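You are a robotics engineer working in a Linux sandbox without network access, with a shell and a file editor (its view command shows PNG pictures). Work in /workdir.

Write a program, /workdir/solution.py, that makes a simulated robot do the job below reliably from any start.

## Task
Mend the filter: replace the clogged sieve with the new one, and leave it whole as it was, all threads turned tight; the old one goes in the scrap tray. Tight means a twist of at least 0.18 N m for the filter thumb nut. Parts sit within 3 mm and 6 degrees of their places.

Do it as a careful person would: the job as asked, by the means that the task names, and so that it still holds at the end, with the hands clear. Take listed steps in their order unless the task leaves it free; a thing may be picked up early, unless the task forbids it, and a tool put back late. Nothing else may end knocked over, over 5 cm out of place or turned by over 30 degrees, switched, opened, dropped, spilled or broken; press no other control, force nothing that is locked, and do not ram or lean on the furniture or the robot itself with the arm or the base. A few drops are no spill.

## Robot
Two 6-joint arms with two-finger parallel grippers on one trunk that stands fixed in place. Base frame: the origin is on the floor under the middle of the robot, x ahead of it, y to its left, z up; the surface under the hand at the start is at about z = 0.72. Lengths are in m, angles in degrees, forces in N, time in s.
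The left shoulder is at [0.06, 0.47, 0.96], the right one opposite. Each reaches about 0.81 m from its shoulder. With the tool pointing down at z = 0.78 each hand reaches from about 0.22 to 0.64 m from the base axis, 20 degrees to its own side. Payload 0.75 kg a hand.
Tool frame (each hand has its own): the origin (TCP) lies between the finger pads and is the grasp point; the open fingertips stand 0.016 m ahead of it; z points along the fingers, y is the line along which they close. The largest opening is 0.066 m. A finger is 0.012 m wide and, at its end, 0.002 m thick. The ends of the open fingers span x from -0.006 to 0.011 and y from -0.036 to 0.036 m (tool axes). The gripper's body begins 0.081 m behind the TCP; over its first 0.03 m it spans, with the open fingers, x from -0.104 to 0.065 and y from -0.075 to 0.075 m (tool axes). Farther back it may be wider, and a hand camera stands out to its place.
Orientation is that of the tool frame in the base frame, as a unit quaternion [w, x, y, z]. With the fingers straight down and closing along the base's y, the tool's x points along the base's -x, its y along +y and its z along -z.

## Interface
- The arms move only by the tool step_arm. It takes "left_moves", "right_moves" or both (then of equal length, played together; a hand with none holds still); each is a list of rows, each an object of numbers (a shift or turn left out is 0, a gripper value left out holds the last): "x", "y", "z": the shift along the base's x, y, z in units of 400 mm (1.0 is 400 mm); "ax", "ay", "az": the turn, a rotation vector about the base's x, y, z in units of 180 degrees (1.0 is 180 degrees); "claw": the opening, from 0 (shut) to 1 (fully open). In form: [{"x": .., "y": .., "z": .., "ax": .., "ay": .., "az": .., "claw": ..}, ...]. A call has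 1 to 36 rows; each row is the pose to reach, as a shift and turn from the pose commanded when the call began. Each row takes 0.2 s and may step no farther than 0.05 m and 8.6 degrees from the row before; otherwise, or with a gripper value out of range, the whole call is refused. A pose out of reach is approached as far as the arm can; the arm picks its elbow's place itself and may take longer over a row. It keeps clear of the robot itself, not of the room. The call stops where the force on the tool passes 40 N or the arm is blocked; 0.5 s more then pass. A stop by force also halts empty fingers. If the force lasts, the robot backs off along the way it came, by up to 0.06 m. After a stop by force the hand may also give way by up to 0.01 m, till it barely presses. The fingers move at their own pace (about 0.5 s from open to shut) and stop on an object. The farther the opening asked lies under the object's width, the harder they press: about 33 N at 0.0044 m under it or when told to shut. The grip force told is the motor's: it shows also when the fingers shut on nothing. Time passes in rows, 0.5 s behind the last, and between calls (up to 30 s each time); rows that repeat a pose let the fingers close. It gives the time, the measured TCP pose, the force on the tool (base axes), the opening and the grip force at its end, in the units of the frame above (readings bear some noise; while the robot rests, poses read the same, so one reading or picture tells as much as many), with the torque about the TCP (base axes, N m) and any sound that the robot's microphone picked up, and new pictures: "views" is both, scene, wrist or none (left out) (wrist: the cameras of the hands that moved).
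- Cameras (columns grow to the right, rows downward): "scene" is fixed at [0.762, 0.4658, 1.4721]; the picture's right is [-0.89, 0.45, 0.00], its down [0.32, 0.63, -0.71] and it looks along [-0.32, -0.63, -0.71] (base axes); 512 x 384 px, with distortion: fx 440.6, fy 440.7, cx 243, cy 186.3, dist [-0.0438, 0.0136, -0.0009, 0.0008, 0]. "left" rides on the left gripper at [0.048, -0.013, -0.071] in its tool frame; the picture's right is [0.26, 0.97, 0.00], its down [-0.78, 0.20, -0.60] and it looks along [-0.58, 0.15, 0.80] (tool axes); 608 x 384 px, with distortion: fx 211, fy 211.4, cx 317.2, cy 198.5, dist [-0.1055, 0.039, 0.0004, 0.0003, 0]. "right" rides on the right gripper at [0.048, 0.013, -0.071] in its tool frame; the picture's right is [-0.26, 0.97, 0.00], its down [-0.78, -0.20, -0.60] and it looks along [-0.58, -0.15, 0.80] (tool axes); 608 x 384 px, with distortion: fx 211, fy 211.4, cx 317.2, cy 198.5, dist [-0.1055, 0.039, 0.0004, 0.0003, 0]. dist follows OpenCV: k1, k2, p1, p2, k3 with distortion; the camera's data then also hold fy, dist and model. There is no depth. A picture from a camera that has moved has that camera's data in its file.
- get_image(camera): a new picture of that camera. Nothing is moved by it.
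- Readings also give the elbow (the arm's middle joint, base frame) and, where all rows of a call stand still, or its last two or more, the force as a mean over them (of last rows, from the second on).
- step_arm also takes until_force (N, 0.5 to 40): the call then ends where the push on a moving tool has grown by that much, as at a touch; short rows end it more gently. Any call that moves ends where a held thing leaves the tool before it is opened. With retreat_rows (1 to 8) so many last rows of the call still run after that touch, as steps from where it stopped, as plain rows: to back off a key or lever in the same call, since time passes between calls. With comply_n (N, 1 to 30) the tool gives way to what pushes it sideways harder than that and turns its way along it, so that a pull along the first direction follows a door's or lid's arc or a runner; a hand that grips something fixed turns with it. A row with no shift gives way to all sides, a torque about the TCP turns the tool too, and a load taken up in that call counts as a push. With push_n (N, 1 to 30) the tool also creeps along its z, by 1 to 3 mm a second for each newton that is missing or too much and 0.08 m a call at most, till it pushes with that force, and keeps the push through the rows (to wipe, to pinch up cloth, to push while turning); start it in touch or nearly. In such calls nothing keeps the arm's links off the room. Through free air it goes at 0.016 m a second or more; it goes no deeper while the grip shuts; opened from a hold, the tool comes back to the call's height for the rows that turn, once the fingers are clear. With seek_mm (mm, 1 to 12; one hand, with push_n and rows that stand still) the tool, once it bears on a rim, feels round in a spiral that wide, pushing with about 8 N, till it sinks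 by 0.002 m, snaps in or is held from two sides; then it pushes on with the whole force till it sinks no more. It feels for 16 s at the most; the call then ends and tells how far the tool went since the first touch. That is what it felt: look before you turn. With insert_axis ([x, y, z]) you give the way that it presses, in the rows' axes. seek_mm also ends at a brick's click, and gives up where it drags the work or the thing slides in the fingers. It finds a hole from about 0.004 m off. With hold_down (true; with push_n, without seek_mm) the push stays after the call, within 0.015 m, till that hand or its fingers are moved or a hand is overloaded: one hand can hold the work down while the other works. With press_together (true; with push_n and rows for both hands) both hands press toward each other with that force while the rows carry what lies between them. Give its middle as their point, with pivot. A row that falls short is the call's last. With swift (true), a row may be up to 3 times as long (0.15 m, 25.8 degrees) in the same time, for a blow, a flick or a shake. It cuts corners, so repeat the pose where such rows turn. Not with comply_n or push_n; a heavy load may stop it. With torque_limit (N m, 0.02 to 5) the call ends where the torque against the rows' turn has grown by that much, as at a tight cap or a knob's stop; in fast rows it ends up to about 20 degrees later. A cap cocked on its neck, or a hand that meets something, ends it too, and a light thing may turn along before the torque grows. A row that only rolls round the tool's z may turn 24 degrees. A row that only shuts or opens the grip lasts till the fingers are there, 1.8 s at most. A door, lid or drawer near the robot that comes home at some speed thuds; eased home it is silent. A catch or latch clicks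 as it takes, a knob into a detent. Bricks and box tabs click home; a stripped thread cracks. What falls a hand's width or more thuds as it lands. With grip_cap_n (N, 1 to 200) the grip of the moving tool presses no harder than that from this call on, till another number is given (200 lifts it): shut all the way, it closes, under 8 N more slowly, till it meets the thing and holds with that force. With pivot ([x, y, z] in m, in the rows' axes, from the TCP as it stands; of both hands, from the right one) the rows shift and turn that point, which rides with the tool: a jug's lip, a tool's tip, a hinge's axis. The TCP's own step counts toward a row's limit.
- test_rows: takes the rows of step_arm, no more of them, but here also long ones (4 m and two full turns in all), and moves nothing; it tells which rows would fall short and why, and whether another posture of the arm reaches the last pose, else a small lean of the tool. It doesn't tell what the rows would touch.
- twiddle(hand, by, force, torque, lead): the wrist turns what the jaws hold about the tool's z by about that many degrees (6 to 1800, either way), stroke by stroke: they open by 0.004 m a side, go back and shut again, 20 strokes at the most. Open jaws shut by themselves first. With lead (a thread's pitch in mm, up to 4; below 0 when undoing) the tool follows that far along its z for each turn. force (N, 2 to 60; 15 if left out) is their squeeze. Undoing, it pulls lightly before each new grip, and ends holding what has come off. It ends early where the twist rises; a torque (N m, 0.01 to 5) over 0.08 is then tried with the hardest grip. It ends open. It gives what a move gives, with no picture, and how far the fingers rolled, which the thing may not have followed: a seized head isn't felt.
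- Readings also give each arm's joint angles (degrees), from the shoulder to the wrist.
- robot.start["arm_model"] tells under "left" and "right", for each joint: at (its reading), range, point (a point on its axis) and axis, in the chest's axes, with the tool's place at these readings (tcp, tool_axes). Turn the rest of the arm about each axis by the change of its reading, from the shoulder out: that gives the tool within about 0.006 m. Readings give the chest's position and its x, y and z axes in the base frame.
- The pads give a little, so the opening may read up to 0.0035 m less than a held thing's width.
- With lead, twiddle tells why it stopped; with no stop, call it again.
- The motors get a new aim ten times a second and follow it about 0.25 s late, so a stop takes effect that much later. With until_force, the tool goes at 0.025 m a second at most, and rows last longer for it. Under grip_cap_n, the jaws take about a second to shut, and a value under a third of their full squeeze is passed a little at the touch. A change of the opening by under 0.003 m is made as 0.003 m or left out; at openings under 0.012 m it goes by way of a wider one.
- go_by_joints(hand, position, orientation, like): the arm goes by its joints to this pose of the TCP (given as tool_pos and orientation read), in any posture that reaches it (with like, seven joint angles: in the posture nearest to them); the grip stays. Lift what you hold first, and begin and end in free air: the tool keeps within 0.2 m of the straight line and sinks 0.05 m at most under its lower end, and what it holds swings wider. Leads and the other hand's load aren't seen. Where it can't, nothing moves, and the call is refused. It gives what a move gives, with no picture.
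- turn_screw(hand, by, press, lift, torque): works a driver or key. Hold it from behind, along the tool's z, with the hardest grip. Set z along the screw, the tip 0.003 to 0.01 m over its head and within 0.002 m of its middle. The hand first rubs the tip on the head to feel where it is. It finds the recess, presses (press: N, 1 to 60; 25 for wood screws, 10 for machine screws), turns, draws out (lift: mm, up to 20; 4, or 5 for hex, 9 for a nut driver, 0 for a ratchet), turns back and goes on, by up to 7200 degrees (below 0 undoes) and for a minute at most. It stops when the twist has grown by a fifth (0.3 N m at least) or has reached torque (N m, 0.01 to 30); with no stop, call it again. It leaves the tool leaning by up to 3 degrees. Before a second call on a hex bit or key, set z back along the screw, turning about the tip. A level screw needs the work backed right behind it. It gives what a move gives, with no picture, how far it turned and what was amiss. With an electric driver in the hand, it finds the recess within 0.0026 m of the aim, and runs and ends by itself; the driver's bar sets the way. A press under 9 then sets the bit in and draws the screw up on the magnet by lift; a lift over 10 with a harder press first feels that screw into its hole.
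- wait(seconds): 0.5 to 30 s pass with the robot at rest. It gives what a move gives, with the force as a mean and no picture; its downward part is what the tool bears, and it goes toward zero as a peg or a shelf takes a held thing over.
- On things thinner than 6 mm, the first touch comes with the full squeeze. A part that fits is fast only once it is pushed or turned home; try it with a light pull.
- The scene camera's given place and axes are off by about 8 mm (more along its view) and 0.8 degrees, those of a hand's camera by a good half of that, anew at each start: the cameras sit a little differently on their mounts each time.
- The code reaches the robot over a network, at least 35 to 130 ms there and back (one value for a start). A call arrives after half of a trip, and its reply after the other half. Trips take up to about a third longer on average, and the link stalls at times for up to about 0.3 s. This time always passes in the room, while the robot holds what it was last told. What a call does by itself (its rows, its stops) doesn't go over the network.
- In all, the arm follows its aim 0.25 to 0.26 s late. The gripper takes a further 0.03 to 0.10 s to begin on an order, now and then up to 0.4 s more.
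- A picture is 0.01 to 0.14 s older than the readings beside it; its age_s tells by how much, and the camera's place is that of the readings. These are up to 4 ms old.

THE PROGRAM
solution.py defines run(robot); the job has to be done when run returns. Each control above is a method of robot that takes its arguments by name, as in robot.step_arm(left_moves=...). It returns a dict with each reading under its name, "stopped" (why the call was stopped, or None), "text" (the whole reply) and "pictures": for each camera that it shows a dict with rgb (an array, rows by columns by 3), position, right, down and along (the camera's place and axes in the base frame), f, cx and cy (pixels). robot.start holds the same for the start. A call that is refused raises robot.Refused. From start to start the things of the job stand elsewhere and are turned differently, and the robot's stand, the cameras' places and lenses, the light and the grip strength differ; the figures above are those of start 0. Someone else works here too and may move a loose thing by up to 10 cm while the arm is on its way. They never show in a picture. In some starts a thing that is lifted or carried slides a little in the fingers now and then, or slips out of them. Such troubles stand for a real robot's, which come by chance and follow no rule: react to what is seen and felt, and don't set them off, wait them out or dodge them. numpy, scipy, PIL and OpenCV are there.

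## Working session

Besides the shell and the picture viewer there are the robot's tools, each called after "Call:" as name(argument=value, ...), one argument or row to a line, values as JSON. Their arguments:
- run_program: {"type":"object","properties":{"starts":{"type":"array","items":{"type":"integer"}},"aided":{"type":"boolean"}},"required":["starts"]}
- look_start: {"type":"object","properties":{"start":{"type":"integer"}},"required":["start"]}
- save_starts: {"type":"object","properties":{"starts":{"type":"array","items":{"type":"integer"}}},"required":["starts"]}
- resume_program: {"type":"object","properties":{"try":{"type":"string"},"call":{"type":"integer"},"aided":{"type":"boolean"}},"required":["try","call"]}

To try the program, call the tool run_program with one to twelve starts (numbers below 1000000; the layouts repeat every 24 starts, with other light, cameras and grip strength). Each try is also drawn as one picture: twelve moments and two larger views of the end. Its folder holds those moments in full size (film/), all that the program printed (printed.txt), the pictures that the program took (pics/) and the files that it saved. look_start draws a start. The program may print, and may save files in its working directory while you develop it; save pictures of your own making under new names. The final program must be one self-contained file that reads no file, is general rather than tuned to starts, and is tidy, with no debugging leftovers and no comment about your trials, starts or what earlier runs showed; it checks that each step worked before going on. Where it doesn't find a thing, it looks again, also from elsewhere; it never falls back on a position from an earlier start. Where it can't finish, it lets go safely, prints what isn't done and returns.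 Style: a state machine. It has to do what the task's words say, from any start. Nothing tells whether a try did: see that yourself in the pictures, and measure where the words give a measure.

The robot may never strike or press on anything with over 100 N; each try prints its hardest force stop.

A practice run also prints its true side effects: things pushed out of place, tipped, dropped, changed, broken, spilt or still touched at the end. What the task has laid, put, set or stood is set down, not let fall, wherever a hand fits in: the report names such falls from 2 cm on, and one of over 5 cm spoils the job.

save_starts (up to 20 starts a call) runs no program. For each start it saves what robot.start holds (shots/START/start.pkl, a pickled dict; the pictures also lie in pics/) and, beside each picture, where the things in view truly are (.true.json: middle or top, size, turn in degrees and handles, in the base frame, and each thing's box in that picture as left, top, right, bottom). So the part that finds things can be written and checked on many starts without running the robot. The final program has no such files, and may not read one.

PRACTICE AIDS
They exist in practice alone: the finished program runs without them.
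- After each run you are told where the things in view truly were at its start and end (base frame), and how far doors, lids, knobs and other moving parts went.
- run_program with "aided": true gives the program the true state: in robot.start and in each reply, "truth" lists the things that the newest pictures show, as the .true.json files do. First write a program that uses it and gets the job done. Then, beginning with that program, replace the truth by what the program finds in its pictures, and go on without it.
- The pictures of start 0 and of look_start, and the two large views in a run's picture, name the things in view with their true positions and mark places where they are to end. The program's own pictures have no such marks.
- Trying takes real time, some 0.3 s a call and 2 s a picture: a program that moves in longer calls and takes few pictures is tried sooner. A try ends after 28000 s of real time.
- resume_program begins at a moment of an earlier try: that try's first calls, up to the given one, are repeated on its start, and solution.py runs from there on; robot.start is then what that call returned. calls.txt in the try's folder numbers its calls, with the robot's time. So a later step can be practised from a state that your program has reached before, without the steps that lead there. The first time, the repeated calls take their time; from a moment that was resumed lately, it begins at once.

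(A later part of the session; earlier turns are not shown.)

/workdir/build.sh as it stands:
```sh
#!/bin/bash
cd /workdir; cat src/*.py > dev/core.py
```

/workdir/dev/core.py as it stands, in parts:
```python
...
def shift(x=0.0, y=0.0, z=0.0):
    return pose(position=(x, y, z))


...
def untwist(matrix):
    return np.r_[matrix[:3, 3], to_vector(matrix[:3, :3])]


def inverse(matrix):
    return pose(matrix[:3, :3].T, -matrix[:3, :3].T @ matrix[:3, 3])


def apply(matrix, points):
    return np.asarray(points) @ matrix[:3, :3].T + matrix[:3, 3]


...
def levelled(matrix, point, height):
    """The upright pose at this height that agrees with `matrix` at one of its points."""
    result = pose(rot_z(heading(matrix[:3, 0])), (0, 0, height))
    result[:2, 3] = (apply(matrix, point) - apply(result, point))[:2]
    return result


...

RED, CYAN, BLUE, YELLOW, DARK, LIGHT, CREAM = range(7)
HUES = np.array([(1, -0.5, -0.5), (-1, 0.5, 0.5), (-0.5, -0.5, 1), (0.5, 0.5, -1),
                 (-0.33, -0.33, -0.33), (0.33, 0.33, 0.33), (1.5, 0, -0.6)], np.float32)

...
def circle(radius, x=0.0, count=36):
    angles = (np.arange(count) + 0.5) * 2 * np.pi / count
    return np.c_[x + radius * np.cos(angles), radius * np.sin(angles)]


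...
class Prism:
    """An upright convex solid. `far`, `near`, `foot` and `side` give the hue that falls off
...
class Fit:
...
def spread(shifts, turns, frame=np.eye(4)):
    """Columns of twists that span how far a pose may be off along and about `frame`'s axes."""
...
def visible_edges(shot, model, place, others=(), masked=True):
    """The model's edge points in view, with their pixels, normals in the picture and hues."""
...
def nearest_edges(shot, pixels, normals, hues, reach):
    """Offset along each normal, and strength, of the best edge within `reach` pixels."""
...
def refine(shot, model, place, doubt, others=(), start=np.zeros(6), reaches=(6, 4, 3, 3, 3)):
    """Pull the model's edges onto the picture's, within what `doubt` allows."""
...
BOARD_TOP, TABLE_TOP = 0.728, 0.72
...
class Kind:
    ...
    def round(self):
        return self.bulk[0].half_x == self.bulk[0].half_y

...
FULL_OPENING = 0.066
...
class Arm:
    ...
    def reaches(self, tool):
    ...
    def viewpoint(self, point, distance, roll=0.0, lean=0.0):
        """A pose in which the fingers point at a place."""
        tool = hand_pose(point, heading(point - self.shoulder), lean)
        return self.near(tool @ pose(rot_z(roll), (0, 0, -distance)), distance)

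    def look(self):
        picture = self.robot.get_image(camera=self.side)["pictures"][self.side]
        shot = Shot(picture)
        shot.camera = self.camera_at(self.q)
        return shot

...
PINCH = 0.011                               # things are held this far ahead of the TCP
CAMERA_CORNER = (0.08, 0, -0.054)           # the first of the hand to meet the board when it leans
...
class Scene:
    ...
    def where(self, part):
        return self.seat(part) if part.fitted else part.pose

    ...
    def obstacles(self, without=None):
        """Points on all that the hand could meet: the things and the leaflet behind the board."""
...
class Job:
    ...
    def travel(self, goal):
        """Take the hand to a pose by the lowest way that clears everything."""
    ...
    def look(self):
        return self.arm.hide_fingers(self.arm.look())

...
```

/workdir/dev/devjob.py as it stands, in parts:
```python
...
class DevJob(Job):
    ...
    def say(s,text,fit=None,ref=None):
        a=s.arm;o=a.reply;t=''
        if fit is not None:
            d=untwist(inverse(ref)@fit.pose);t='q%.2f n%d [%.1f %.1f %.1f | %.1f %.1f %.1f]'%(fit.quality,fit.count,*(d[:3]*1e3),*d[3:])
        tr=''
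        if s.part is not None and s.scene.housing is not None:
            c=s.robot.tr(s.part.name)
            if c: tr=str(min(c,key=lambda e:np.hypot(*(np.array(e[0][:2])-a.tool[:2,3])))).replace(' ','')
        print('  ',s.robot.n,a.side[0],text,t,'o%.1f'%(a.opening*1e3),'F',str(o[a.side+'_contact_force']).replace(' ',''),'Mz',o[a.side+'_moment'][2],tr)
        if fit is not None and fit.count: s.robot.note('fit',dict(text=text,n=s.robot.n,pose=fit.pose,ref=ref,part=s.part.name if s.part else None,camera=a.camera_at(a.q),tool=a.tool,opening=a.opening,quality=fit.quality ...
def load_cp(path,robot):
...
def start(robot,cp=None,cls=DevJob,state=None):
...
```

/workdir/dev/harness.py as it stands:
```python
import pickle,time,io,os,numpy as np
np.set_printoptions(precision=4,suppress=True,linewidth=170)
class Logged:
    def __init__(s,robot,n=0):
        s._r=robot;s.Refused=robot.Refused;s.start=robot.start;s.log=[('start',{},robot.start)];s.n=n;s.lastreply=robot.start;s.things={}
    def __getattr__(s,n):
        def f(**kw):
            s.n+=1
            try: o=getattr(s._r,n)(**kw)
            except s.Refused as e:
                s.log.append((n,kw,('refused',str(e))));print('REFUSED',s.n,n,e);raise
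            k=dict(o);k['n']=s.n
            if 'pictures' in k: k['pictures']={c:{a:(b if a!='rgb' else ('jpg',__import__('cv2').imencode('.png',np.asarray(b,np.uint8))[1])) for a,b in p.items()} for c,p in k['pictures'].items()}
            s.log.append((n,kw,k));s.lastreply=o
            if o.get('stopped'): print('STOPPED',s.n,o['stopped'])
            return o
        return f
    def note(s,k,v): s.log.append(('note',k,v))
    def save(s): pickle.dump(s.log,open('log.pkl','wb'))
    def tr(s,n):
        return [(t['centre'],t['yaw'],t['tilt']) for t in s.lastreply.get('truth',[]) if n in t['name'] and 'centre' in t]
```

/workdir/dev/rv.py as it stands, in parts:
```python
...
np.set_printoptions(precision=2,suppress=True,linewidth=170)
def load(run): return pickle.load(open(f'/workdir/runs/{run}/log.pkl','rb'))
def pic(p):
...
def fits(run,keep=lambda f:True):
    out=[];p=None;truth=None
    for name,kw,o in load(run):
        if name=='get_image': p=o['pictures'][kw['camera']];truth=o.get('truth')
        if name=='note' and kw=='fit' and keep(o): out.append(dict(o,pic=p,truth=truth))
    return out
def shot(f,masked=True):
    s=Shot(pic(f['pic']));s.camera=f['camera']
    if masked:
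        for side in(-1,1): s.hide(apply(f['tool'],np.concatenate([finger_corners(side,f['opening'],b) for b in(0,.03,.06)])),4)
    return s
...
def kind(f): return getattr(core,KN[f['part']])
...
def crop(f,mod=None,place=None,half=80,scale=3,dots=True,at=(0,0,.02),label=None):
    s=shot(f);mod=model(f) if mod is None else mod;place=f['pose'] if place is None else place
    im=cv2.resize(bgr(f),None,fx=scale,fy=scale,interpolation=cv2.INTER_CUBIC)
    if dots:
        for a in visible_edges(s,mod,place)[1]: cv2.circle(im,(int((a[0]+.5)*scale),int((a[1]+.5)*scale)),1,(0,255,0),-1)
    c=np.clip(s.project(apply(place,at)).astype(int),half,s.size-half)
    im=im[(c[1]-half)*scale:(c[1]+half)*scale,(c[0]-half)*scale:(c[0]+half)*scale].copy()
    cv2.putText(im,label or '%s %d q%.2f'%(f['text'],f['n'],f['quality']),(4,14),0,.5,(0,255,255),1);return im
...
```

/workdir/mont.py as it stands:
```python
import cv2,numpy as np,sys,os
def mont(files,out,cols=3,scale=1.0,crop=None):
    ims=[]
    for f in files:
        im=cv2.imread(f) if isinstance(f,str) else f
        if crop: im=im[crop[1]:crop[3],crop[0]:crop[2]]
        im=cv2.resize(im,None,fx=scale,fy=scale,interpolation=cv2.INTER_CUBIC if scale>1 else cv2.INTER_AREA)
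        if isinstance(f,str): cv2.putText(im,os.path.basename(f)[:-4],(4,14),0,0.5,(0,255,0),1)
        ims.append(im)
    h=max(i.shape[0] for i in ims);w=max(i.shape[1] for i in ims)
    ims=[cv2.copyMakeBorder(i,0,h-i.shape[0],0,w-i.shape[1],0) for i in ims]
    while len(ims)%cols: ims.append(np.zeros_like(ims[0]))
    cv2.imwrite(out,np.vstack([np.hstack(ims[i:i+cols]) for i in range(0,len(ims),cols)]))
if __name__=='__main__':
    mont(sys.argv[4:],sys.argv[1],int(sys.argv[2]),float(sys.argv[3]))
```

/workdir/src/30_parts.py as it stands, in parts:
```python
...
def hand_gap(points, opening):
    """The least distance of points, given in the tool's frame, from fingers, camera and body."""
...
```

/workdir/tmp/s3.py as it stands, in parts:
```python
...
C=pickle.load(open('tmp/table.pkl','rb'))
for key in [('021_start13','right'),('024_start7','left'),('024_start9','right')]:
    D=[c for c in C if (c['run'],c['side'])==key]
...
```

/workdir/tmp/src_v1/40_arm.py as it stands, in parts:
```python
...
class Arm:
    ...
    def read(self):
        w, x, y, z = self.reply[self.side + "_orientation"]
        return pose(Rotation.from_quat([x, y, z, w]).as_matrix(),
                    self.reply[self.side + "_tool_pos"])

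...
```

```bash
cd /workdir && tail -12 runs/033_start13/log.txt | cut -c1-170; echo; tail -12 runs/033_start3/log.txt| cut -c1-170; echo; tail -12 runs/033_start7/log.txt| cut -c1-170; echo; tail -9 runs/033_start0/log.txt| cut -c1-170; echo; tail -8 runs/033_start5/log.txt| cut -c1-170; grep -h "pull\|rests" runs/033*/log.txt | awk '{printf "%s %s %s; ",$3,$4,$7}'
```

```text
   284 r track q0.63 n213 [0.1 -0.2 0.2 | -0.3 -0.2 -0.0] o64.6 F [0.4,-1.4,2.4] Mz -0.09 ([0.377,-0.117,0.775],-130.0,0)
   287 r track q0.63 n198 [-0.3 -0.3 0.5 | -0.2 -0.2 0.1] o64.6 F [-0.5,0.2,2.8] Mz -0.01 ([0.377,-0.117,0.775],-130.0,0)
   290 r pull 9.2  o46.1 F [0.1,-0.2,-5.7] Mz -0.05 ([0.376,-0.116,0.784],-130.0,0)
   292 r hold q0.91 n53 [-0.7 0.0 0.8 | -0.1 -0.5 -0.0] o46.1 F [-0.1,0.7,-4.7] Mz -0.06 ([0.376,-0.117,0.817],-129.0,0)
== 292 t0 set_down baffle ring +0.00 [17s]
   296 r hold q0.88 n53 [0.3 -0.0 -0.3 | -0.0 -0.1 0.0] o46.1 F [-9.8,-18.0,-0.8] Mz 0.04 ([0.379,0.033,0.824],-110.0,1)
   299 r hold q0.91 n53 [0.1 0.0 -0.0 | -0.0 -0.2 -0.0] o46.1 F [-3.2,-3.6,-0.5] Mz -0.03 ([0.379,0.032,0.771],-110.0,0)
     sink z29.7 [ 0.4 -0.3  1.4] [-8.8, -16.4, 2.8]
     sink z29.2 [ 0.8 -0.4  2.8] [-6.8, -10.6, 3.6]
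   303 r rests 6.1  o46.1 F [-6.8,-10.6,3.6] Mz -0.02 ([0.382,0.033,0.742],-110.0,0)
Setback: something is in the way of the baffle ring
== 303 t411 recover baffle ring +0.00 [17s]

== 353 t0 scrap clogged sieve +0.00 [18s]
   357 l hold q0.05 n32 [0.2 -0.0 0.0 | -0.0 -0.0 0.0] o10.5 F [0.5,-1.9,2.8] Mz -0.08 ([0.464,-0.019,0.838],-109.0,4)
   357 l hold q0.28 n48 [-18.9 0.6 1.1 | 0.2 5.2 0.0] o10.5 F [0.5,-1.9,2.8] Mz -0.08 ([0.464,-0.019,0.838],-109.0,4)
   357 l recognise scrap tray q0.75 n118 [-2.5 1.3 1.2 | -0.3 0.2 2.2] o10.5 F [0.5,-1.9,2.8] Mz -0.08 ([0.464,-0.019,0.838],-109.0,4)
   359 l hold q0.02 n32 [0.0 0.0 0.0 | 0.0 -0.0 -0.0] o10.5 F [1.2,-0.1,2.2] Mz -0.07 ([0.463,-0.017,0.788],-109.0,4)
   359 l hold q0.21 n51 [-20.3 0.5 0.1 | 0.1 5.9 0.0] o10.5 F [1.2,-0.1,2.2] Mz -0.07 ([0.463,-0.017,0.788],-109.0,4)
   359 l recognise scrap tray q0.87 n89 [-2.6 -0.1 0.4 | 0.0 0.2 1.9] o10.5 F [1.2,-0.1,2.2] Mz -0.07 ([0.463,-0.017,0.788],-109.0,4)
     sink z54.1 [0.4 0.1 1.9] [-9.6, 12.6, 5.6]
     sink z54.1 [1.2 0.8 3.8] [-9.7, 12.9, 6.7]
   362 l rests 7.5  o10.5 F [-9.7,12.9,6.7] Mz -0.09 ([0.464,-0.018,0.76],-108.0,3)
Setback: something is in the way of the clogged sieve
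== 362 t494 recover clogged sieve +0.00 [19s]

   172 l grasped 0.8  o27.2 F [-11.2,9.4,-0.9] Mz -0.02 ([0.527,0.06,0.826],-168.0,0)
   178 l track q0.59 n187 [-1.1 -0.5 0.6 | -0.1 0.1 -0.0] o44.6 F [-1.9,2.0,1.0] Mz 0.1 ([0.527,0.06,0.827],148.0,0)
   183 l grasped 0.9  o26.6 F [-8.9,8.9,-0.5] Mz 0.01 ([0.527,0.06,0.827],147.0,0)
   189 l track q0.56 n170 [0.2 -1.5 0.6 | -0.1 0.2 1.3] o44.8 F [8.3,-7.6,1.4] Mz 0.06 ([0.529,0.059,0.828],102.0,0)
   193 l grasped 0.9  o26.3 F [-7.9,5.7,-0.5] Mz -0.03 ([0.529,0.059,0.828],99.0,0)
   199 l track q0.59 n186 [-0.0 1.3 1.1 | -0.1 0.1 0.1] o44.5 F [-10.3,9.4,-2.2] Mz 0.08 ([0.529,0.059,0.829],57.0,0)
   211 l grasped 1.4  o27.1 F [10.7,-8.2,-0.4] Mz -0.06 ([0.529,0.059,0.829],57.0,0)
   217 l track q0.48 n187 [-1.3 2.9 0.2 | 0.1 0.2 -1.9] o44.8 F [0.0,0.2,-0.8] Mz 0.09 ([0.525,0.059,0.83],11.0,0)
   217 l track q0.48 n187 [-1.6 2.8 0.2 | 0.1 0.0 -2.0] o44.8 F [0.0,0.2,-0.8] Mz 0.09 ([0.525,0.059,0.83],11.0,0)
   217 l track q0.48 n187 [-1.5 2.9 0.1 | 0.1 0.1 -2.0] o44.8 F [0.0,0.2,-0.8] Mz 0.09 ([0.525,0.059,0.83],11.0,0)
Setback: the housing doesn't show as it should
== 217 t0 recover thumb nut -0.06 [16s]

   119 r grasped 0.7  o27.0 F [13.8,13.5,1.9] Mz -0.06 ([0.515,-0.064,0.829],49.0,0)
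   125 r track q0.74 n284 [-0.4 -0.5 1.8 | -0.2 0.3 0.2] o45.4 F [11.2,10.3,0.1] Mz 0.1 ([0.515,-0.064,0.83],5.0,0)
   134 r grasped 0.8  o27.2 F [14.3,13.2,0.6] Mz 0.1 ([0.515,-0.064,0.83],4.0,0)
   137 r pull 9.1  o25.2 F [-1.3,-2.3,-4.2] Mz 0.03 ([0.515,-0.064,0.842],-40.0,3)
   139 r hold q0.63 n45 [-1.3 0.9 1.0 | -0.0 0.1 0.0] o25.2 F [3.9,3.4,-4.2] Mz 0.0 ([0.514,-0.064,0.85],-40.0,3)
== 139 t0 set_down thumb nut +0.06 [12s]
STOPPED 141 stopped in row 6 (right hand): the held thing left the tool; the commanded pose is now the measured one
Setback: stopped in row 6 (right hand): the held thing left the tool; the commanded pose is now the measured one
== 141 t214 recover thumb nut +0.06 [13s]

== 357 t478 choose clogged sieve +0.00 [17s]
== 357 t478 take new sieve +0.00 [17s]
   361 l recognise new sieve q0.70 n74 [-0.5 0.8 0.6 | -0.2 -0.1 -0.0] o30.0 F [-16.7,10.8,1.3] Mz 0.07 ([0.634,0.075,0.755],-136.0,0)
   363 l recognise new sieve q0.73 n74 [0.6 -0.4 1.1 | 0.1 -0.0 0.5] o30.0 F [-11.3,8.6,2.2] Mz 0.09 ([0.634,0.075,0.755],-136.0,0)
   366 l recognise new sieve q0.61 n70 [0.2 0.1 0.9 | 0.1 0.0 -0.0] o30.0 F [-2.4,0.3,1.8] Mz 0.07 ([0.634,0.075,0.755],-136.0,0)
   368 l pull 2.5  o10.5 F [17.3,-11.8,-5.5] Mz 0.01 ([0.631,0.077,0.757],-136.0,1)
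Setback: the new sieve doesn't come up
== 368 t493 recover new sieve +0.00 [18s]
pull 9.1 [-1.3,-2.3,-4.2]; pull 6.6 [0.4,0.7,-5.6]; rests 1.9 [-9.4,-8.4,9.0]; pull 5.7 [0.5,-1.1,-5.5]; rests 2.2 [-7.5,-6.4,13.7]; pull 6.4 [0.9,1.1,-7.2]; rests -0.2 [-5.5,-12.0,10.3]; pull 7.4 [0.5,0.4,-6.2]; rests 1.6 [-14.3,-15.0,9.7]; pull 9.2 [0.1,-0.2,-5.7]; rests 6.1 [-6.8,-10.6,3.6]; pull 8.6 [3.9,-3.2,-4.0]; rests 1.2 [-6.8,2.6,11.7]; pull 7.6 [0.7,-1.0,-5.7]; rests 1.0 [-5.9,10.0,9.5]; pull 6.0 [-1.0,-1.5,-6.1]; rests -0.0 [-5.9,8.9,11.2]; pull 7.7 [1.3,-1.3,-6.0]; rests 0.4 [2.3,-0.6,10.9]; pull 8.2 [1.3,-0.3,-5.7]; rests 0.2 [-9.4,4.5,6.6]; pull 7.7 [0.0,0.6,-7.2]; rests 5.3 [-5.5,8.0,4.9]; pull 7.3 [0.8,0.4,-5.3]; rests 0.6 [-5.4,2.4,11.6]; pull 6.4 [1.5,-1.1,-5.2]; rests 2.0 [-10.7,16.8,8.0]; pull 6.6 [1.9,0.2,-6.4]; rests 0.7 [-0.6,1.4,9.6]; pull 6.8 [4.0,-2.9,-5.3]; rests -0.3 [-10.2,2.8,7.6]; pull 9.2 [4.1,-3.9,-5.0]; rests -0.4 [-9.6,6.3,15.7]; pull 6.9 [2.4,-2.1,-6.0]; rests 7.5 [-9.7,12.9,6.7]; pull 7.9 [-0.6,-0.4,-5.6]; rests 1.8 [-9.0,-5.3,9.2]; pull 7.1 [0.7,0.2,-5.1]; rests 2.4 [-9.3,-6.0,7.7]; pull 6.9 [0.1,0.4,-5.0]; rests 0.7 [-8.4,-6.2,7.5]; pull 7.0 [0.4,-0.6,-6.0]; rests 0.7 [-2.6,-2.2,9.0]; pull 7.3 [-0.5,0.4,-6.1]; rests -0.7 [-4.3,-6.9,15.1]; pull 7.8 [0.0,0.2,-5.5]; rests 0.2 [-5.4,-3.3,11.2]; pull 2.5 [17.3,-11.8,-5.5]; pull 8.0 [-1.1,0.4,-5.4]; rests -0.6 [-17.7,5.1,11.0]; 
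```

```bash
cd /workdir && grep -h " pull " runs/033*/log.txt | awk '{printf "%s ",$5}'; echo; grep -h "hold" runs/033_start3/log.txt | tail -8 | cut -c1-150; grep -B8 -A3 "pull" runs/033_start3/log.txt | tail -14 | cut -c1-150;  python3 - <<'E'
import sys;sys.path.insert(0,'/workdir/dev')
from rv import *
ims=[]
for run,n,t in [('033_start0',139,'hold'),('033_start3',353,'hold'),('033_start3',359,'hold'),('033_start7',217,'track'),('033_start16',None,'hold'),('033_start5',366,'rec')]:
    F=fits(run,lambda f:f['text'].startswith(t) and (n is None or f['n']==n))
    f=F[0] if n else F[-2]
    ims.append(crop(f,half=100,scale=3,dots=True,place=f['ref'] if t=='hold' else None,at=(-.06,0,.09) if t=='track' else (0,0,.02)))
cv2.imwrite('/workdir/tmp/a.png',np.vstack([np.hstack(ims[:3]),np.hstack(ims[3:])]))
E
```

```text
o25.2 o25.7 o24.8 o31.5 o20.6 o46.1 o24.8 o25.6 o31.2 o20.0 o46.0 o10.4 o26.6 o24.8 o31.5 o20.3 o45.8 o10.5 o25.2 o24.9 o31.5 o20.7 o45.6 o10.5 o10.5 o26.6 
   329 l hold q0.88 n53 [0.3 0.1 -0.2 | 0.0 -0.3 -0.0] o45.8 F [7.8,-4.7,-3.4] Mz -0.04 ([0.382,0.252,0.827],-82.0,1)
   331 l hold q0.91 n52 [-0.0 0.0 -0.1 | 0.1 -0.1 -0.0] o45.8 F [1.2,-0.2,2.9] Mz -0.05 ([0.382,0.253,0.771],-82.0,1)
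   353 l hold q0.51 n32 [0.3 -0.4 0.3 | -0.2 -0.0 -0.0] o10.5 F [0.8,-1.3,-5.6] Mz 0.07 ([0.495,0.137,0.803],-101.0,1)
   353 l hold q0.83 n32 [-3.0 -0.4 6.0 | -0.3 3.9 0.0] o10.5 F [0.8,-1.3,-5.6] Mz 0.07 ([0.495,0.137,0.803],-101.0,1)
   357 l hold q0.05 n32 [0.2 -0.0 0.0 | -0.0 -0.0 0.0] o10.5 F [0.5,-1.9,2.8] Mz -0.08 ([0.464,-0.019,0.838],-109.0,4)
   357 l hold q0.28 n48 [-18.9 0.6 1.1 | 0.2 5.2 0.0] o10.5 F [0.5,-1.9,2.8] Mz -0.08 ([0.464,-0.019,0.838],-109.0,4)
   359 l hold q0.02 n32 [0.0 0.0 0.0 | 0.0 -0.0 -0.0] o10.5 F [1.2,-0.1,2.2] Mz -0.07 ([0.463,-0.017,0.788],-109.0,4)
   359 l hold q0.21 n51 [-20.3 0.5 0.1 | 0.1 5.9 0.0] o10.5 F [1.2,-0.1,2.2] Mz -0.07 ([0.463,-0.017,0.788],-109.0,4)
   329 l hold q0.88 n53 [0.3 0.1 -0.2 | 0.0 -0.3 -0.0] o45.8 F [7.8,-4.7,-3.4] Mz -0.04 ([0.382,0.252,0.827],-82.0,1)
--
     sink z23.5 [-0.6 -0.3  4. ] [-9.6, 6.3, 15.7]
   338 l rests -0.4  o45.8 F [-9.6,6.3,15.7] Mz 0.04 ([0.381,0.254,0.736],-82.0,0)
   341 l recognise baffle ring q0.89 n66 [0.2 0.3 -0.0 | -0.0 -0.1 -0.0] o65.1 F [0.1,0.3,-5.0] Mz -0.04 ([0.381,0.254,0.736],-82.0,0)
== 341 t0 choose baffle ring +0.00 [17s]
== 341 t0 take clogged sieve +0.00 [17s]
   345 l track q0.64 n236 [0.0 -1.2 -0.2 | 0.2 -0.1 0.2] o30.1 F [1.2,-1.9,2.9] Mz -0.05 ([0.495,0.138,0.771],-101.0,0)
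   347 l track q0.62 n216 [-0.1 0.3 -0.1 | 0.2 -0.1 -0.1] o30.1 F [-8.9,6.4,1.4] Mz -0.03 ([0.495,0.138,0.771],-101.0,0)
   349 l track q0.65 n166 [-0.1 0.3 0.1 | -0.1 -0.1 -0.1] o30.1 F [1.9,-1.3,3.4] Mz -0.08 ([0.495,0.138,0.771],-101.0,0)
   351 l pull 6.9  o10.5 F [2.4,-2.1,-6.0] Mz 0.02 ([0.495,0.138,0.778],-101.0,0)
   353 l hold q0.51 n32 [0.3 -0.4 0.3 | -0.2 -0.0 -0.0] o10.5 F [0.8,-1.3,-5.6] Mz 0.07 ([0.495,0.137,0.803],-101.0,1)
   353 l hold q0.83 n32 [-3.0 -0.4 6.0 | -0.3 3.9 0.0] o10.5 F [0.8,-1.3,-5.6] Mz 0.07 ([0.495,0.137,0.803],-101.0,1)
== 353 t0 scrap clogged sieve +0.00 [18s]
```

View /workdir/tmp/a.png

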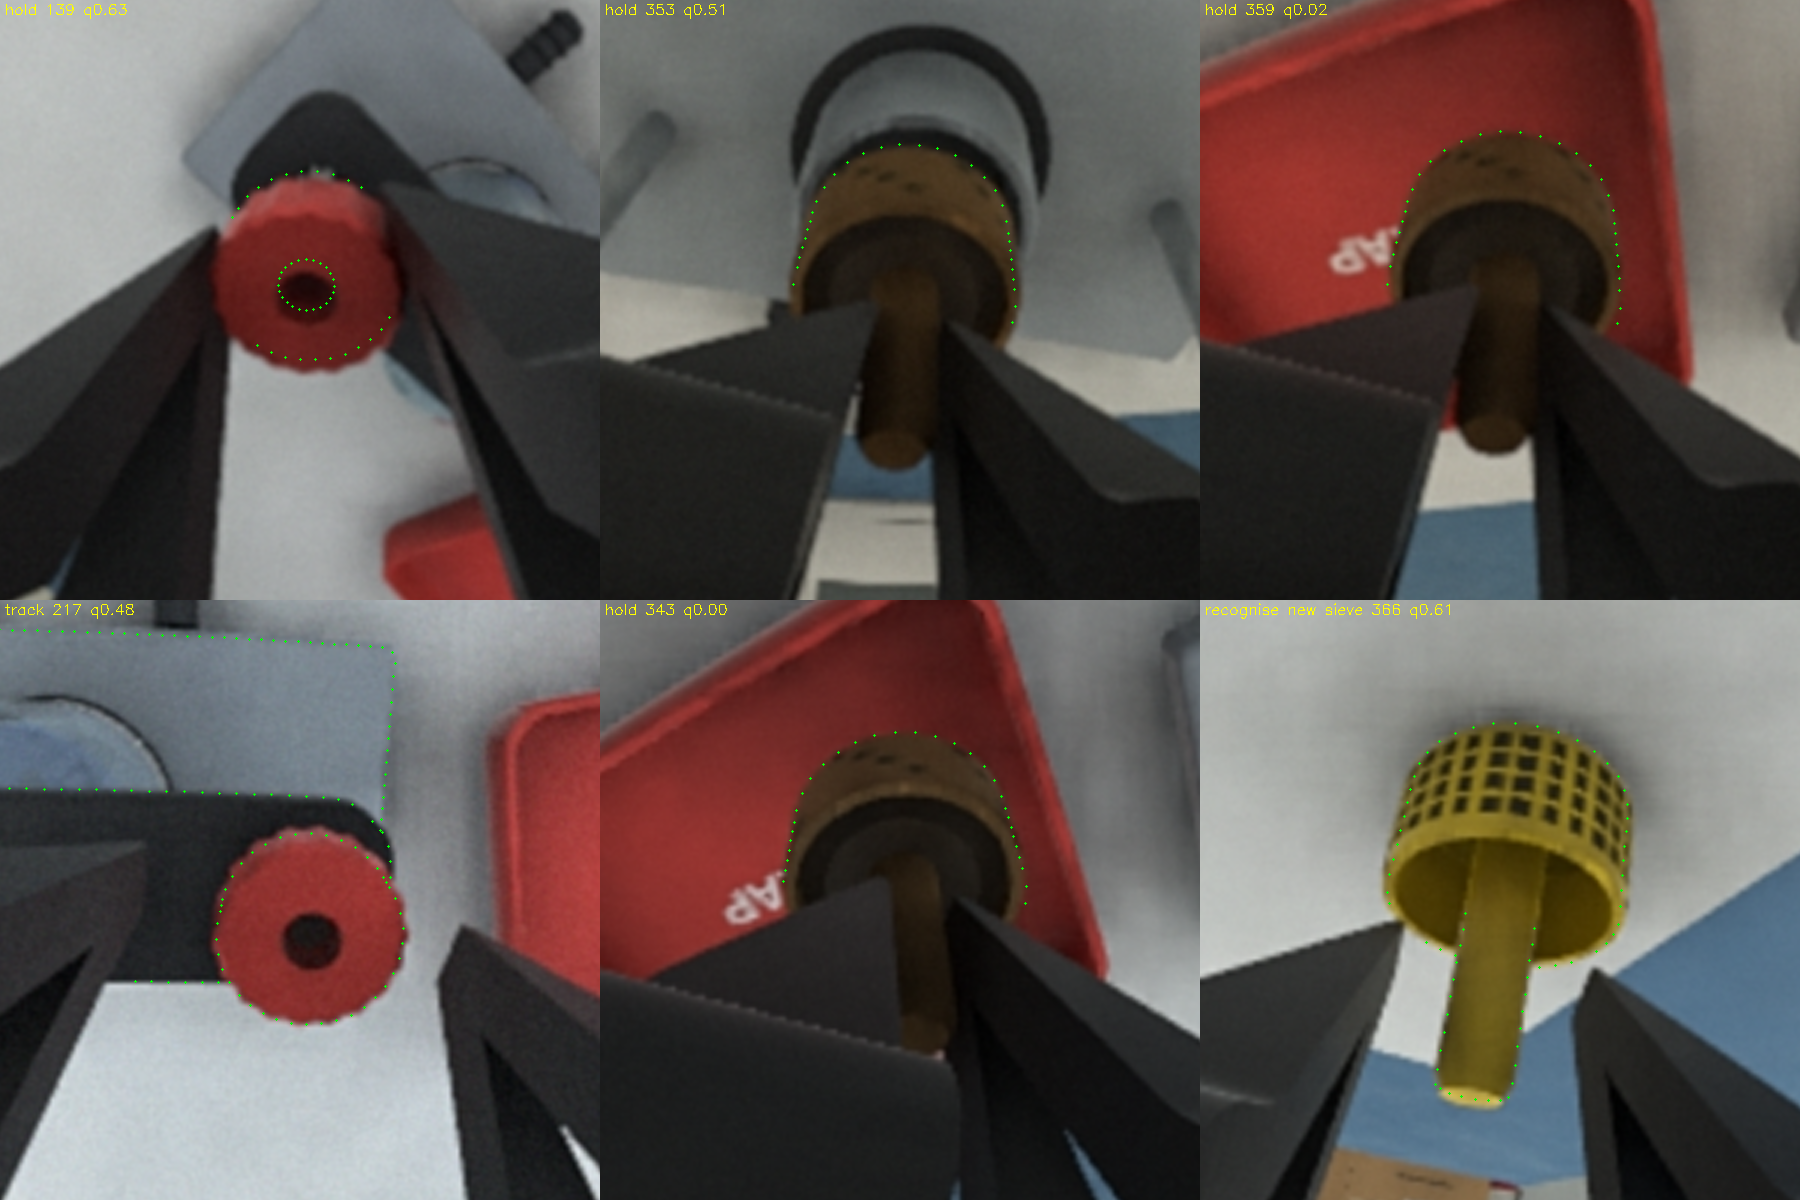

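```bash
cd /workdir && cat > dev/tune.py <<'E'
import sys,glob,os;sys.path.insert(0,'/workdir/dev')
from rv import *
import core
def gather(pattern):
    F=[]
    for d in sorted(glob.glob('/workdir/runs/'+pattern)):
        run=os.path.basename(d);seen=set()
        for f in fits(run):
            key=(f['n'],f['text'])
            if key in seen or f['text'] in('fingers',): continue
            seen.add(key);f['run']=run
            if f['text'].startswith('recognise'): f['part']=f['text'][10:]
            F.append(f)
    return F
def case(f):
    s=shot(f)
    if f['text']=='hold': return s,f['ref'],spread([.0012,.0005,.0008],[.4,.7,.4],inverse(f['ref'])@f['tool']@shift(z=PINCH))
    return s,levelled(f['pose'],(0,0,.02),f['ref'][2,3]),spread([.003,.003,.0006],[.3,.3,3],shift(z=.02))
def sharp(s,m,P,D,O=()):
    fit=refine(s,m,P,D,O,reaches=(4,3,3));pts,px,nr,hu=visible_edges(s,m,fit.pose,O)
    if len(pts)<8: return 0,fit
    off,st=nearest_edges(s,px,nr,hu,3);x=np.linalg.solve(D,untwist(inverse(P)@fit.pose))
    return (np.clip(st/.04,0,1)*np.exp(-.5*(off/.5)**2)).mean()-.5*(x@x)/len(pts)*1.0,fit
def tune(build,x,cases,steps,rounds=3):
    x=np.array(x,float)
    score=lambda x:np.mean([sharp(c[0],m,*c[1:])[0] for m in [build(*(x*1e-3))] for c in cases])
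    best=score(x);print('start',round(best,3))
    for r in range(rounds):
        for k,st in enumerate(steps):
            if not st: continue
            for sg in(1,-1):
                n=0
                while True:
                    y=x.copy();y[k]+=sg*st/(1+r);b=score(y)
                    if b>best+2e-4: x,best=y,b;n+=1
                    else: break
                if n: break
        print(x.round(2),round(best,3),flush=True)
    return x
def classes(m,cases):
    """per edge class: found share, mean offset px, rms"""
    R={}
    for s,P,D,*O in cases:
        fit=refine(s,m,P,D,*O,reaches=(4,3,3))
        for i,sol in enumerate(m):
            for name in('far','near','foot','side'):
                if getattr(sol,name) is None: continue
                m2=[Prism(t.outline,t.bottom,t.top,opaque=t.opaque,step=t.step,**({name:getattr(t,name)} if t is sol else {})) for t in m]
                pts,px,nr,hu=visible_edges(s,m2,fit.pose,*O)
                if len(pts): R.setdefault((i,round(sol.top*1e3,1),name),[]).append(np.c_[nearest_edges(s,px,nr,hu,3)])
    for k,v in R.items():
        v=np.concatenate(v);ok=(v[:,1]>.03)&(abs(v[:,0])<2)
        print(k,'n',len(v),'found %.2f off %.2f sd %.2f strength %.2f'%(ok.mean(),v[ok,0].mean(),v[ok,0].std(),np.median(v[:,1])))
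def report(m,F,cases):
    for f,c in zip(F,cases):
        q,fit=sharp(c[0],m,*c[1:]);d=untwist(inverse(c[1])@fit.pose)
        print(f['run'][4:],f['n'],f['text'][:4],'q%.2f n%d'%(fit.quality,fit.count),(d*([1e3]*3+[1]*3)).round(1))
E
python3 - <<'E'
import re
p='/workdir/src/20_vision.py';s=open(p).read()
s=s.replace("RED, CYAN, BLUE, YELLOW, DARK, LIGHT, CREAM = range(7)","RED, CYAN, BLUE, YELLOW, OCHRE, DARK, LIGHT, CREAM = range(8)")
s=s.replace("""(0.5, 0.5, -1),
                 (-0.33""","""(0.5, 0.5, -1), (0, 1.2, -1.2),
                 (-0.33""")
open(p,'w').write(s)
E
./build.sh; cat > tmp/t.py <<'E'
import sys;sys.path.insert(0,'/workdir/dev')
from tune import *
A=gather('033*')+gather('022_start13')+gather('024_start7')
F=[f for f in A if f['part'] in('new sieve','clogged sieve') and f['text'][:4] in('hold','reco')]
C=[case(f) for f in F];print(len(F),sum(f['part']=='new sieve' for f in F))
def build(r,b,t,ri,zi,rs,zs): return [Prism(circle(r),b,t,far=OCHRE,foot=OCHRE,side=OCHRE),Prism(circle(ri,count=24),zi-1e-4,zi,far=DARK,near=DARK),Prism(circle(rs,count=16),.023,zs,far=OCHRE,side=OCHRE,step=.002)]
x=tune(build,[19.8,0,23,17.6,23,6,54],C,[.2,.5,.5,.2,.5,.2,.5]);m=build(*x*1e-3);classes(m,C);report(m,F,C)
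E
time python3 tmp/t.py
```

```text
25 14
start 0.539
[19.6 -0.5 23.  17.8 23.   5.8 53. ] 0.624
[19.6   0.   23.25 17.8  23.    5.8  53.  ] 0.627
[19.6   0.5  23.08 17.8  23.    5.8  53.  ] 0.633
(0, np.float64(23.1), 'far') n 249 found 0.98 off 0.03 sd 0.33 strength 0.18
(0, np.float64(23.1), 'foot') n 364 found 0.56 off -0.71 sd 0.75 strength 0.05
(0, np.float64(23.1), 'side') n 398 found 0.85 off 0.00 sd 0.55 strength 0.08
(1, np.float64(23.0), 'far') n 309 found 0.98 off 0.06 sd 0.41 strength 0.18
(1, np.float64(23.0), 'near') n 494 found 0.89 off 0.08 sd 0.32 strength 0.14
(2, np.float64(53.0), 'far') n 108 found 0.81 off -0.31 sd 0.86 strength 0.21
(2, np.float64(53.0), 'side') n 362 found 0.96 off 0.12 sd 0.44 strength 0.09
start16 118 reco q0.82 n129 [-0.5 -0.4  0.4  0.2  0.1  0.7]
start16 121 reco q0.74 n122 [-0.7 -1.1  0.3  0.   0.   0.4]
start16 275 reco q0.82 n128 [-0.8 -1.2  0.1  0.1  0.  -0. ]
start16 277 reco q0.79 n128 [-1.  -1.6  0.2  0.1 -0.1 -0.1]
start16 336 hold q0.73 n59 [-0.5 -0.3 -0.4 -0.1 -0.  -0. ]
start16 340 hold q0.47 n54 [ 0.3  0.  -0.   0.  -0.1 -0. ]
start16 343 hold q0.46 n54 [ 0.2  0.1 -0.   0.  -0.1  0. ]
start3 120 reco q0.82 n129 [-0.6 -1.1 -0.1  0.1 -0.  -0. ]
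start3 122 reco q0.80 n129 [-0.6 -1.8 -0.   0.  -0.2 -0.1]
start3 353 hold q0.76 n61 [-1.  -0.1 -0.3 -0.1  0.1  0. ]
start3 357 hold q0.45 n53 [ 0.3  0.2  0.2  0.  -0.1  0. ]
start3 359 hold q0.45 n53 [ 0.4  0.1 -0.   0.  -0.1  0. ]
start5 342 hold q0.85 n57 [-1.6  0.2 -0.1  0.   0.1  0. ]
start5 346 hold q0.76 n57 [ 0.2  0.3 -0.1  0.  -0.2 -0. ]
start5 348 hold q0.74 n57 [ 0.2  0.3 -0.1  0.  -0.2 -0. ]
start5 361 reco q0.80 n128 [-1.4  0.9  0.7 -0.  -0.1 -0.2]
start5 363 reco q0.79 n128 [-1.6  0.9  0.7 -0.1 -0.2 -0.6]
start5 366 reco q0.70 n121 [-1.9  1.   0.4 -0.1 -0.2 -0.9]
start13 358 hold q0.77 n59 [-1.7 -0.  -0.3 -0.  -0.3  0. ]
start13 366 reco q0.82 n129 [-0.7  0.3  0.2 -0.1 -0.  -0.4]
start13 368 reco q0.80 n128 [-0.9  0.3  0.3 -0.1  0.   0.1]
start13 381 hold q0.70 n67 [-0.9  0.1  0.1  0.1  0.1  0. ]
start7 409 hold q0.70 n61 [-0.7 -0.  -0.5  0.  -0.1 -0. ]
start7 418 reco q0.75 n139 [ 0.4 -0.  -1.1 -0.1 -0.1 -0.9]
start7 431 hold q0.83 n54 [ 0.1 -0.2 -0.8 -0.  -0.3  0. ]
real	0m12.877s
user	0m12.419s
sys	0m0.298s
```

```bash
cd /workdir && ls runs/033_start3/cp runs/033_start5/cp | tr '\n' ' '; cat > solution.py <<'E'
import sys;sys.path.insert(0,'/workdir/dev')
from devjob import *
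class J(DevJob):
    def test(s):
        a=s.arm;sc=s.scene;a.claw=FULL_OPENING
        for s.part in (sc.new,sc.ring,sc.dome,sc.nuts[0],sc.nuts[1],sc.bar,sc.old):
            p=s.part;P=sc.where(p);top=p.kind.bulk[-1].top
            for d,roll,lean in [(.025,r,0) for r in(0,75,150,-75,-150)]+[(.04,0,20),(.05,0,38),(.06,160,30)]:
                g=a.viewpoint(apply(P,(0,0,top+(.02 if p is sc.old else 0))),d,roll,lean)
                if not a.reaches(g) or hand_gap(apply(inverse(g),sc.obstacles()),.066)<.005 or apply(g,CAMERA_CORNER)[2]<BOARD_TOP+.015: print('skip',p.name,d,roll,lean);continue
                s.travel(g);shot=s.look()
                s.say('view',Fit(P,1,1,0),sc.housing)
def run(robot): start(robot,cls=J,cp='033_start3/cp/0341_take.pkl',state='test')
E
python3 - <<'E'
p='/workdir/dev/devjob.py';s=open(p).read()
s=s.replace("tool=a.tool,opening","tool=a.tool,q=a.q,side=a.side,housing=s.scene.housing,opening")
open(p,'w').write(s)
E
```

```text
runs/033_start3/cp: 0000_find_filter.pkl 0000_survey.pkl 0034_unscrew.pkl 0116_set_down.pkl 0131_unscrew.pkl 0234_set_down.pkl 0250_take.pkl 0269_set_down.pkl 0285_take.pkl 0297_set_down.pkl 0313_take.pkl 0326_set_down.pkl 0341_take.pkl 0353_scrap.pkl 0362_recover.pkl  runs/033_start5/cp: 0000_find_filter.pkl 0000_survey.pkl 0033_unscrew.pkl 0130_set_down.pkl 0146_unscrew.pkl 0220_set_down.pkl 0236_take.pkl 0248_set_down.pkl 0263_take.pkl 0281_set_down.pkl 0297_take.pkl 0311_set_down.pkl 0328_take.pkl 0342_scrap.pkl 0357_take.pkl 0368_recover.pkl 
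```

Call:
resume_program(
  try="033_start3",
  call=341,
  aided=true,
)

```text
start 3: the program ran to its end; ended at 757 s after 154 calls; force stops 0; side effects: none; picture: runs/034_start3/film.png
truly, at the start (base frame, m): filter housing middle [0.508, 0.137, 0.78], turned -99.0 degrees; new sieve middle [0.408, 0.401, 0.755], turned -83.0 degrees; baffle ring middle [0.497, 0.139, 0.775], turned -99.0 degrees; filter dome middle [0.497, 0.139, 0.782], turned -99.0 degrees; clamp bar middle [0.497, 0.139, 0.81], turned -99.0 degrees; filter thumb nut middle [0.506, 0.198, 0.823], turned -99.0 degrees; filter thumb nut middle [0.487, 0.08, 0.823], turned -99.0 degrees; scrap tray top [0.485, -0.048, 0.732], turned -83.0 degrees; filter service board middle [0.438, 0.162, 0.724], turned -83.0 degrees; scrap tray middle [0.485, -0.048, 0.74], turned -83.0 degrees
truly, at the end (base frame, m): filter housing middle [0.506, 0.136, 0.78], turned -101.0 degrees; new sieve middle [0.408, 0.4, 0.755], turned -83.0 degrees; baffle ring middle [0.381, 0.254, 0.736], turned -82.0 degrees; filter dome middle [0.498, 0.296, 0.766], turned -70.0 degrees; clamp bar middle [0.37, 0.115, 0.734], turned -82.0 degrees; filter thumb nut middle [0.419, 0.318, 0.735], turned -134.0 degrees; filter thumb nut middle [0.356, -0.023, 0.735], turned 150.0 degrees; clogged sieve middle [0.495, 0.138, 0.771], turned -101.0 degrees; scrap tray top [0.485, -0.049, 0.732], turned -83.0 degrees; filter service board middle [0.438, 0.162, 0.724], turned -83.0 degrees; scrap tray middle [0.485, -0.049, 0.74], turned -83.0 degrees; filter leaflet middle [0.751, 0.289, 0.853], turned -90.0 degrees; cassette set-up board middle [0.66, 0.16, 0.525], turned -90.0 degrees
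skip thumb nut 0.025 75 0
skip thumb nut 0.025 -75 0
skip thumb nut 0.04 0 20
skip thumb nut 0.05 0 38
skip thumb nut 0.06 160 30
skip clamp bar 0.05 0 38
skip clamp bar 0.06 160 30
skip clogged sieve 0.05 0 38
== 341 t472 test clogged sieve +0.00 [1s]
```

```bash
cd /workdir && cat > tmp/t.py <<'E'
import sys;sys.path.insert(0,'/workdir/dev')
from tune import *
F=fits('034_start3');print([(f['n'],f['part'][:6]) for f in F])
ims=[]
for name,ks in(('new sieve',(0,6,7)),('baffle ring',(0,5,6)),('filter dome',(0,5,6)),('thumb nut',(0,5,6))):
    G=[f for f in F if f['part']==name]
    ims.append(np.hstack([crop(G[k],half=62,scale=4,dots=False,at=(0,0,kind(G[k]).bulk[-1].top/2)) for k in ks]))
cv2.imwrite('tmp/a.png',np.vstack(ims))
E
python3 tmp/t.py
```

```text
[(345, 'new si'), (349, 'new si'), (353, 'new si'), (357, 'new si'), (361, 'new si'), (365, 'new si'), (369, 'baffle'), (373, 'baffle'), (377, 'baffle'), (381, 'baffle'), (385, 'baffle'), (389, 'filter'), (393, 'filter'), (397, 'filter'), (401, 'filter'), (405, 'filter'), (408, 'filter'), (410, 'filter'), (413, 'thumb '), (417, 'thumb '), (421, 'thumb '), (425, 'thumb '), (429, 'thumb '), (433, 'thumb '), (437, 'thumb '), (442, 'thumb '), (446, 'thumb '), (451, 'thumb '), (456, 'clamp '), (460, 'clamp '), (464, 'clamp '), (468, 'clamp '), (472, 'clamp '), (476, 'clamp '), (479, 'clogge'), (483, 'clogge'), (485, 'clogge'), (489, 'clogge'), (491, 'clogge'), (493, 'clogge'), (495, 'clogge')]Traceback (most recent call last):
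  File "/workdir/tmp/t.py", line 7, in <module>
    ims.append(np.hstack([crop(G[k],half=62,scale=4,dots=False,at=(0,0,kind(G[k]).bulk[-1].top/2)) for k in ks]))
                               ~^^^
IndexError: list index out of range
```

View /workdir/tmp/a.png

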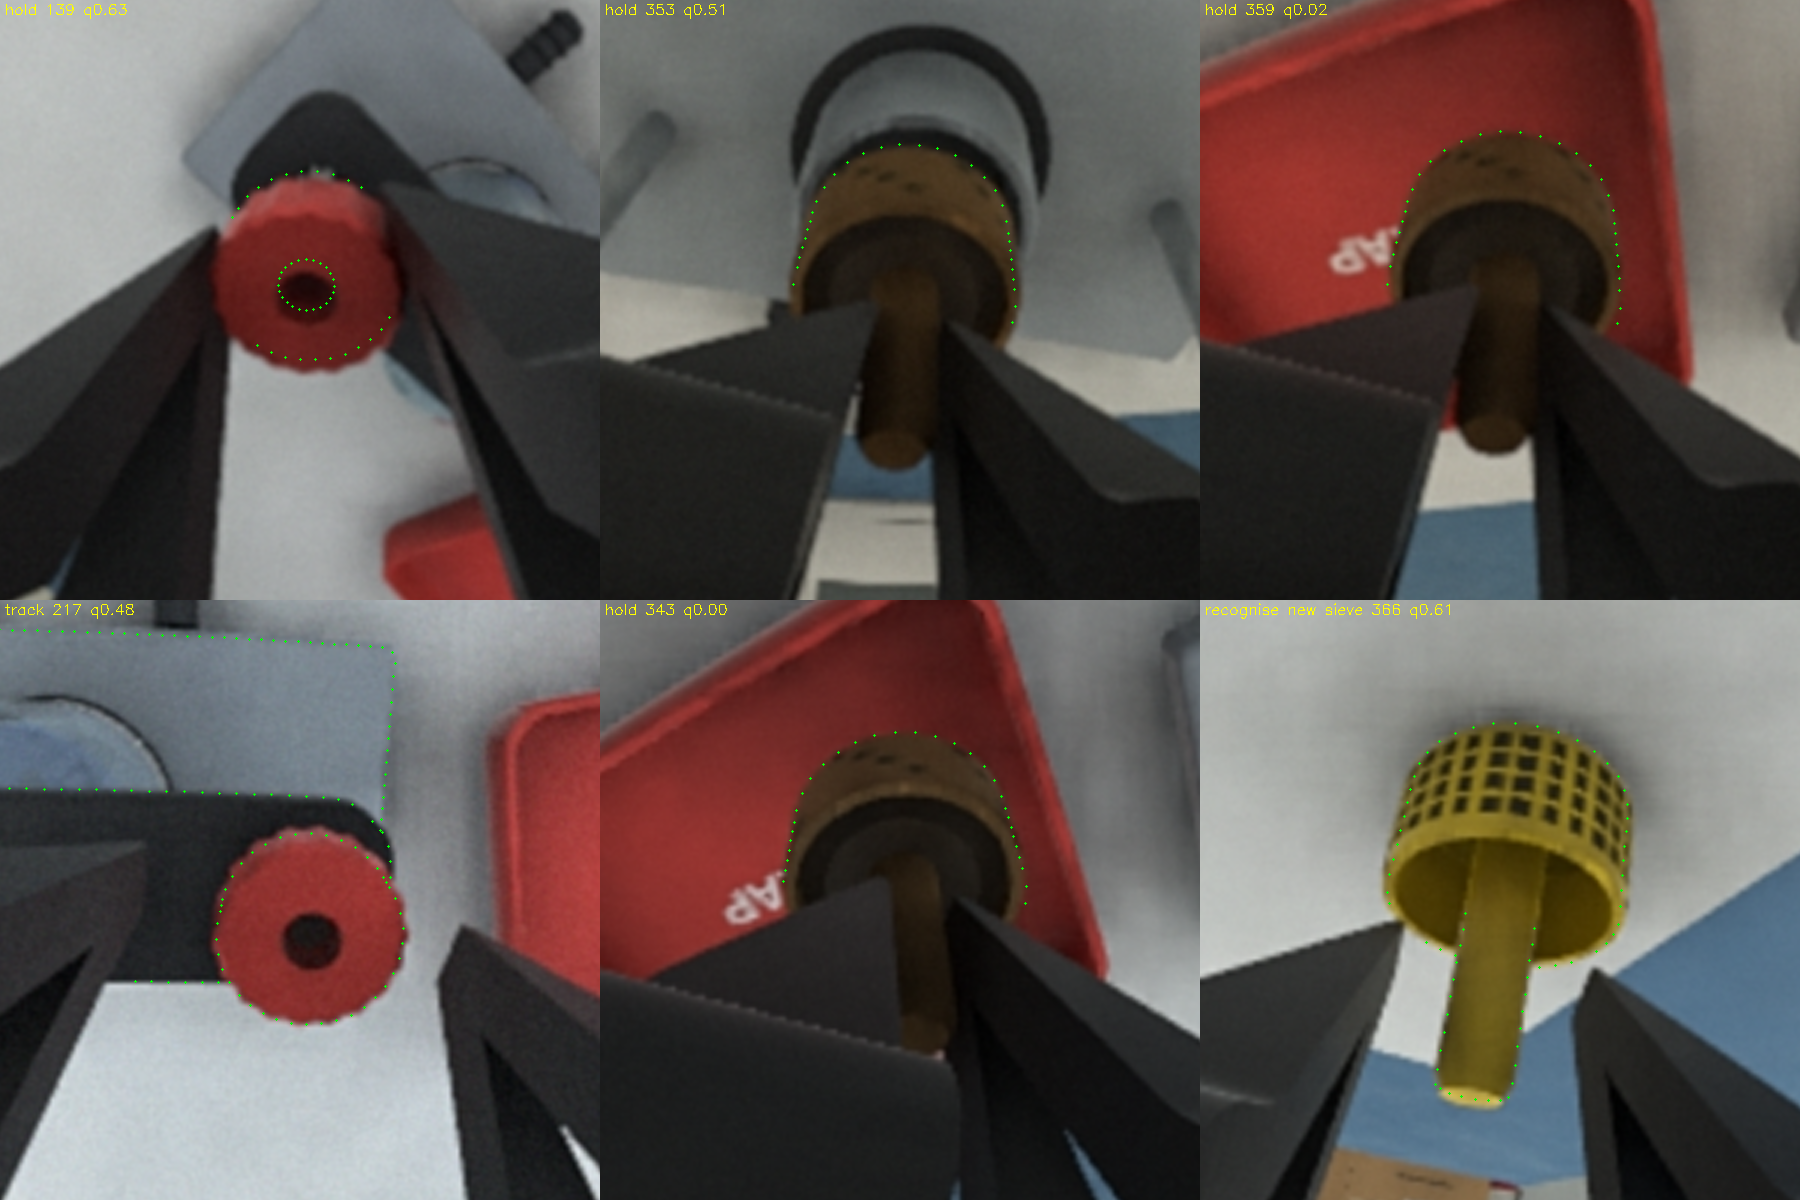

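```bash
cd /workdir && cat > tmp/t.py <<'E'
import sys;sys.path.insert(0,'/workdir/dev')
from tune import *
F={f['n']:f for f in fits('034_start3')}
ims=[crop(F[n],half=56,scale=4,dots=False,at=(0,0,kind(F[n]).bulk[-1].top/2)) for n in(345,365,369,389,405,408,437,442,413,479,493,495)]
cv2.imwrite('tmp/b.png',np.vstack([np.hstack(ims[k:k+4]) for k in(0,4,8)]))
E
python3 tmp/t.py
```

```text
(no output)
```

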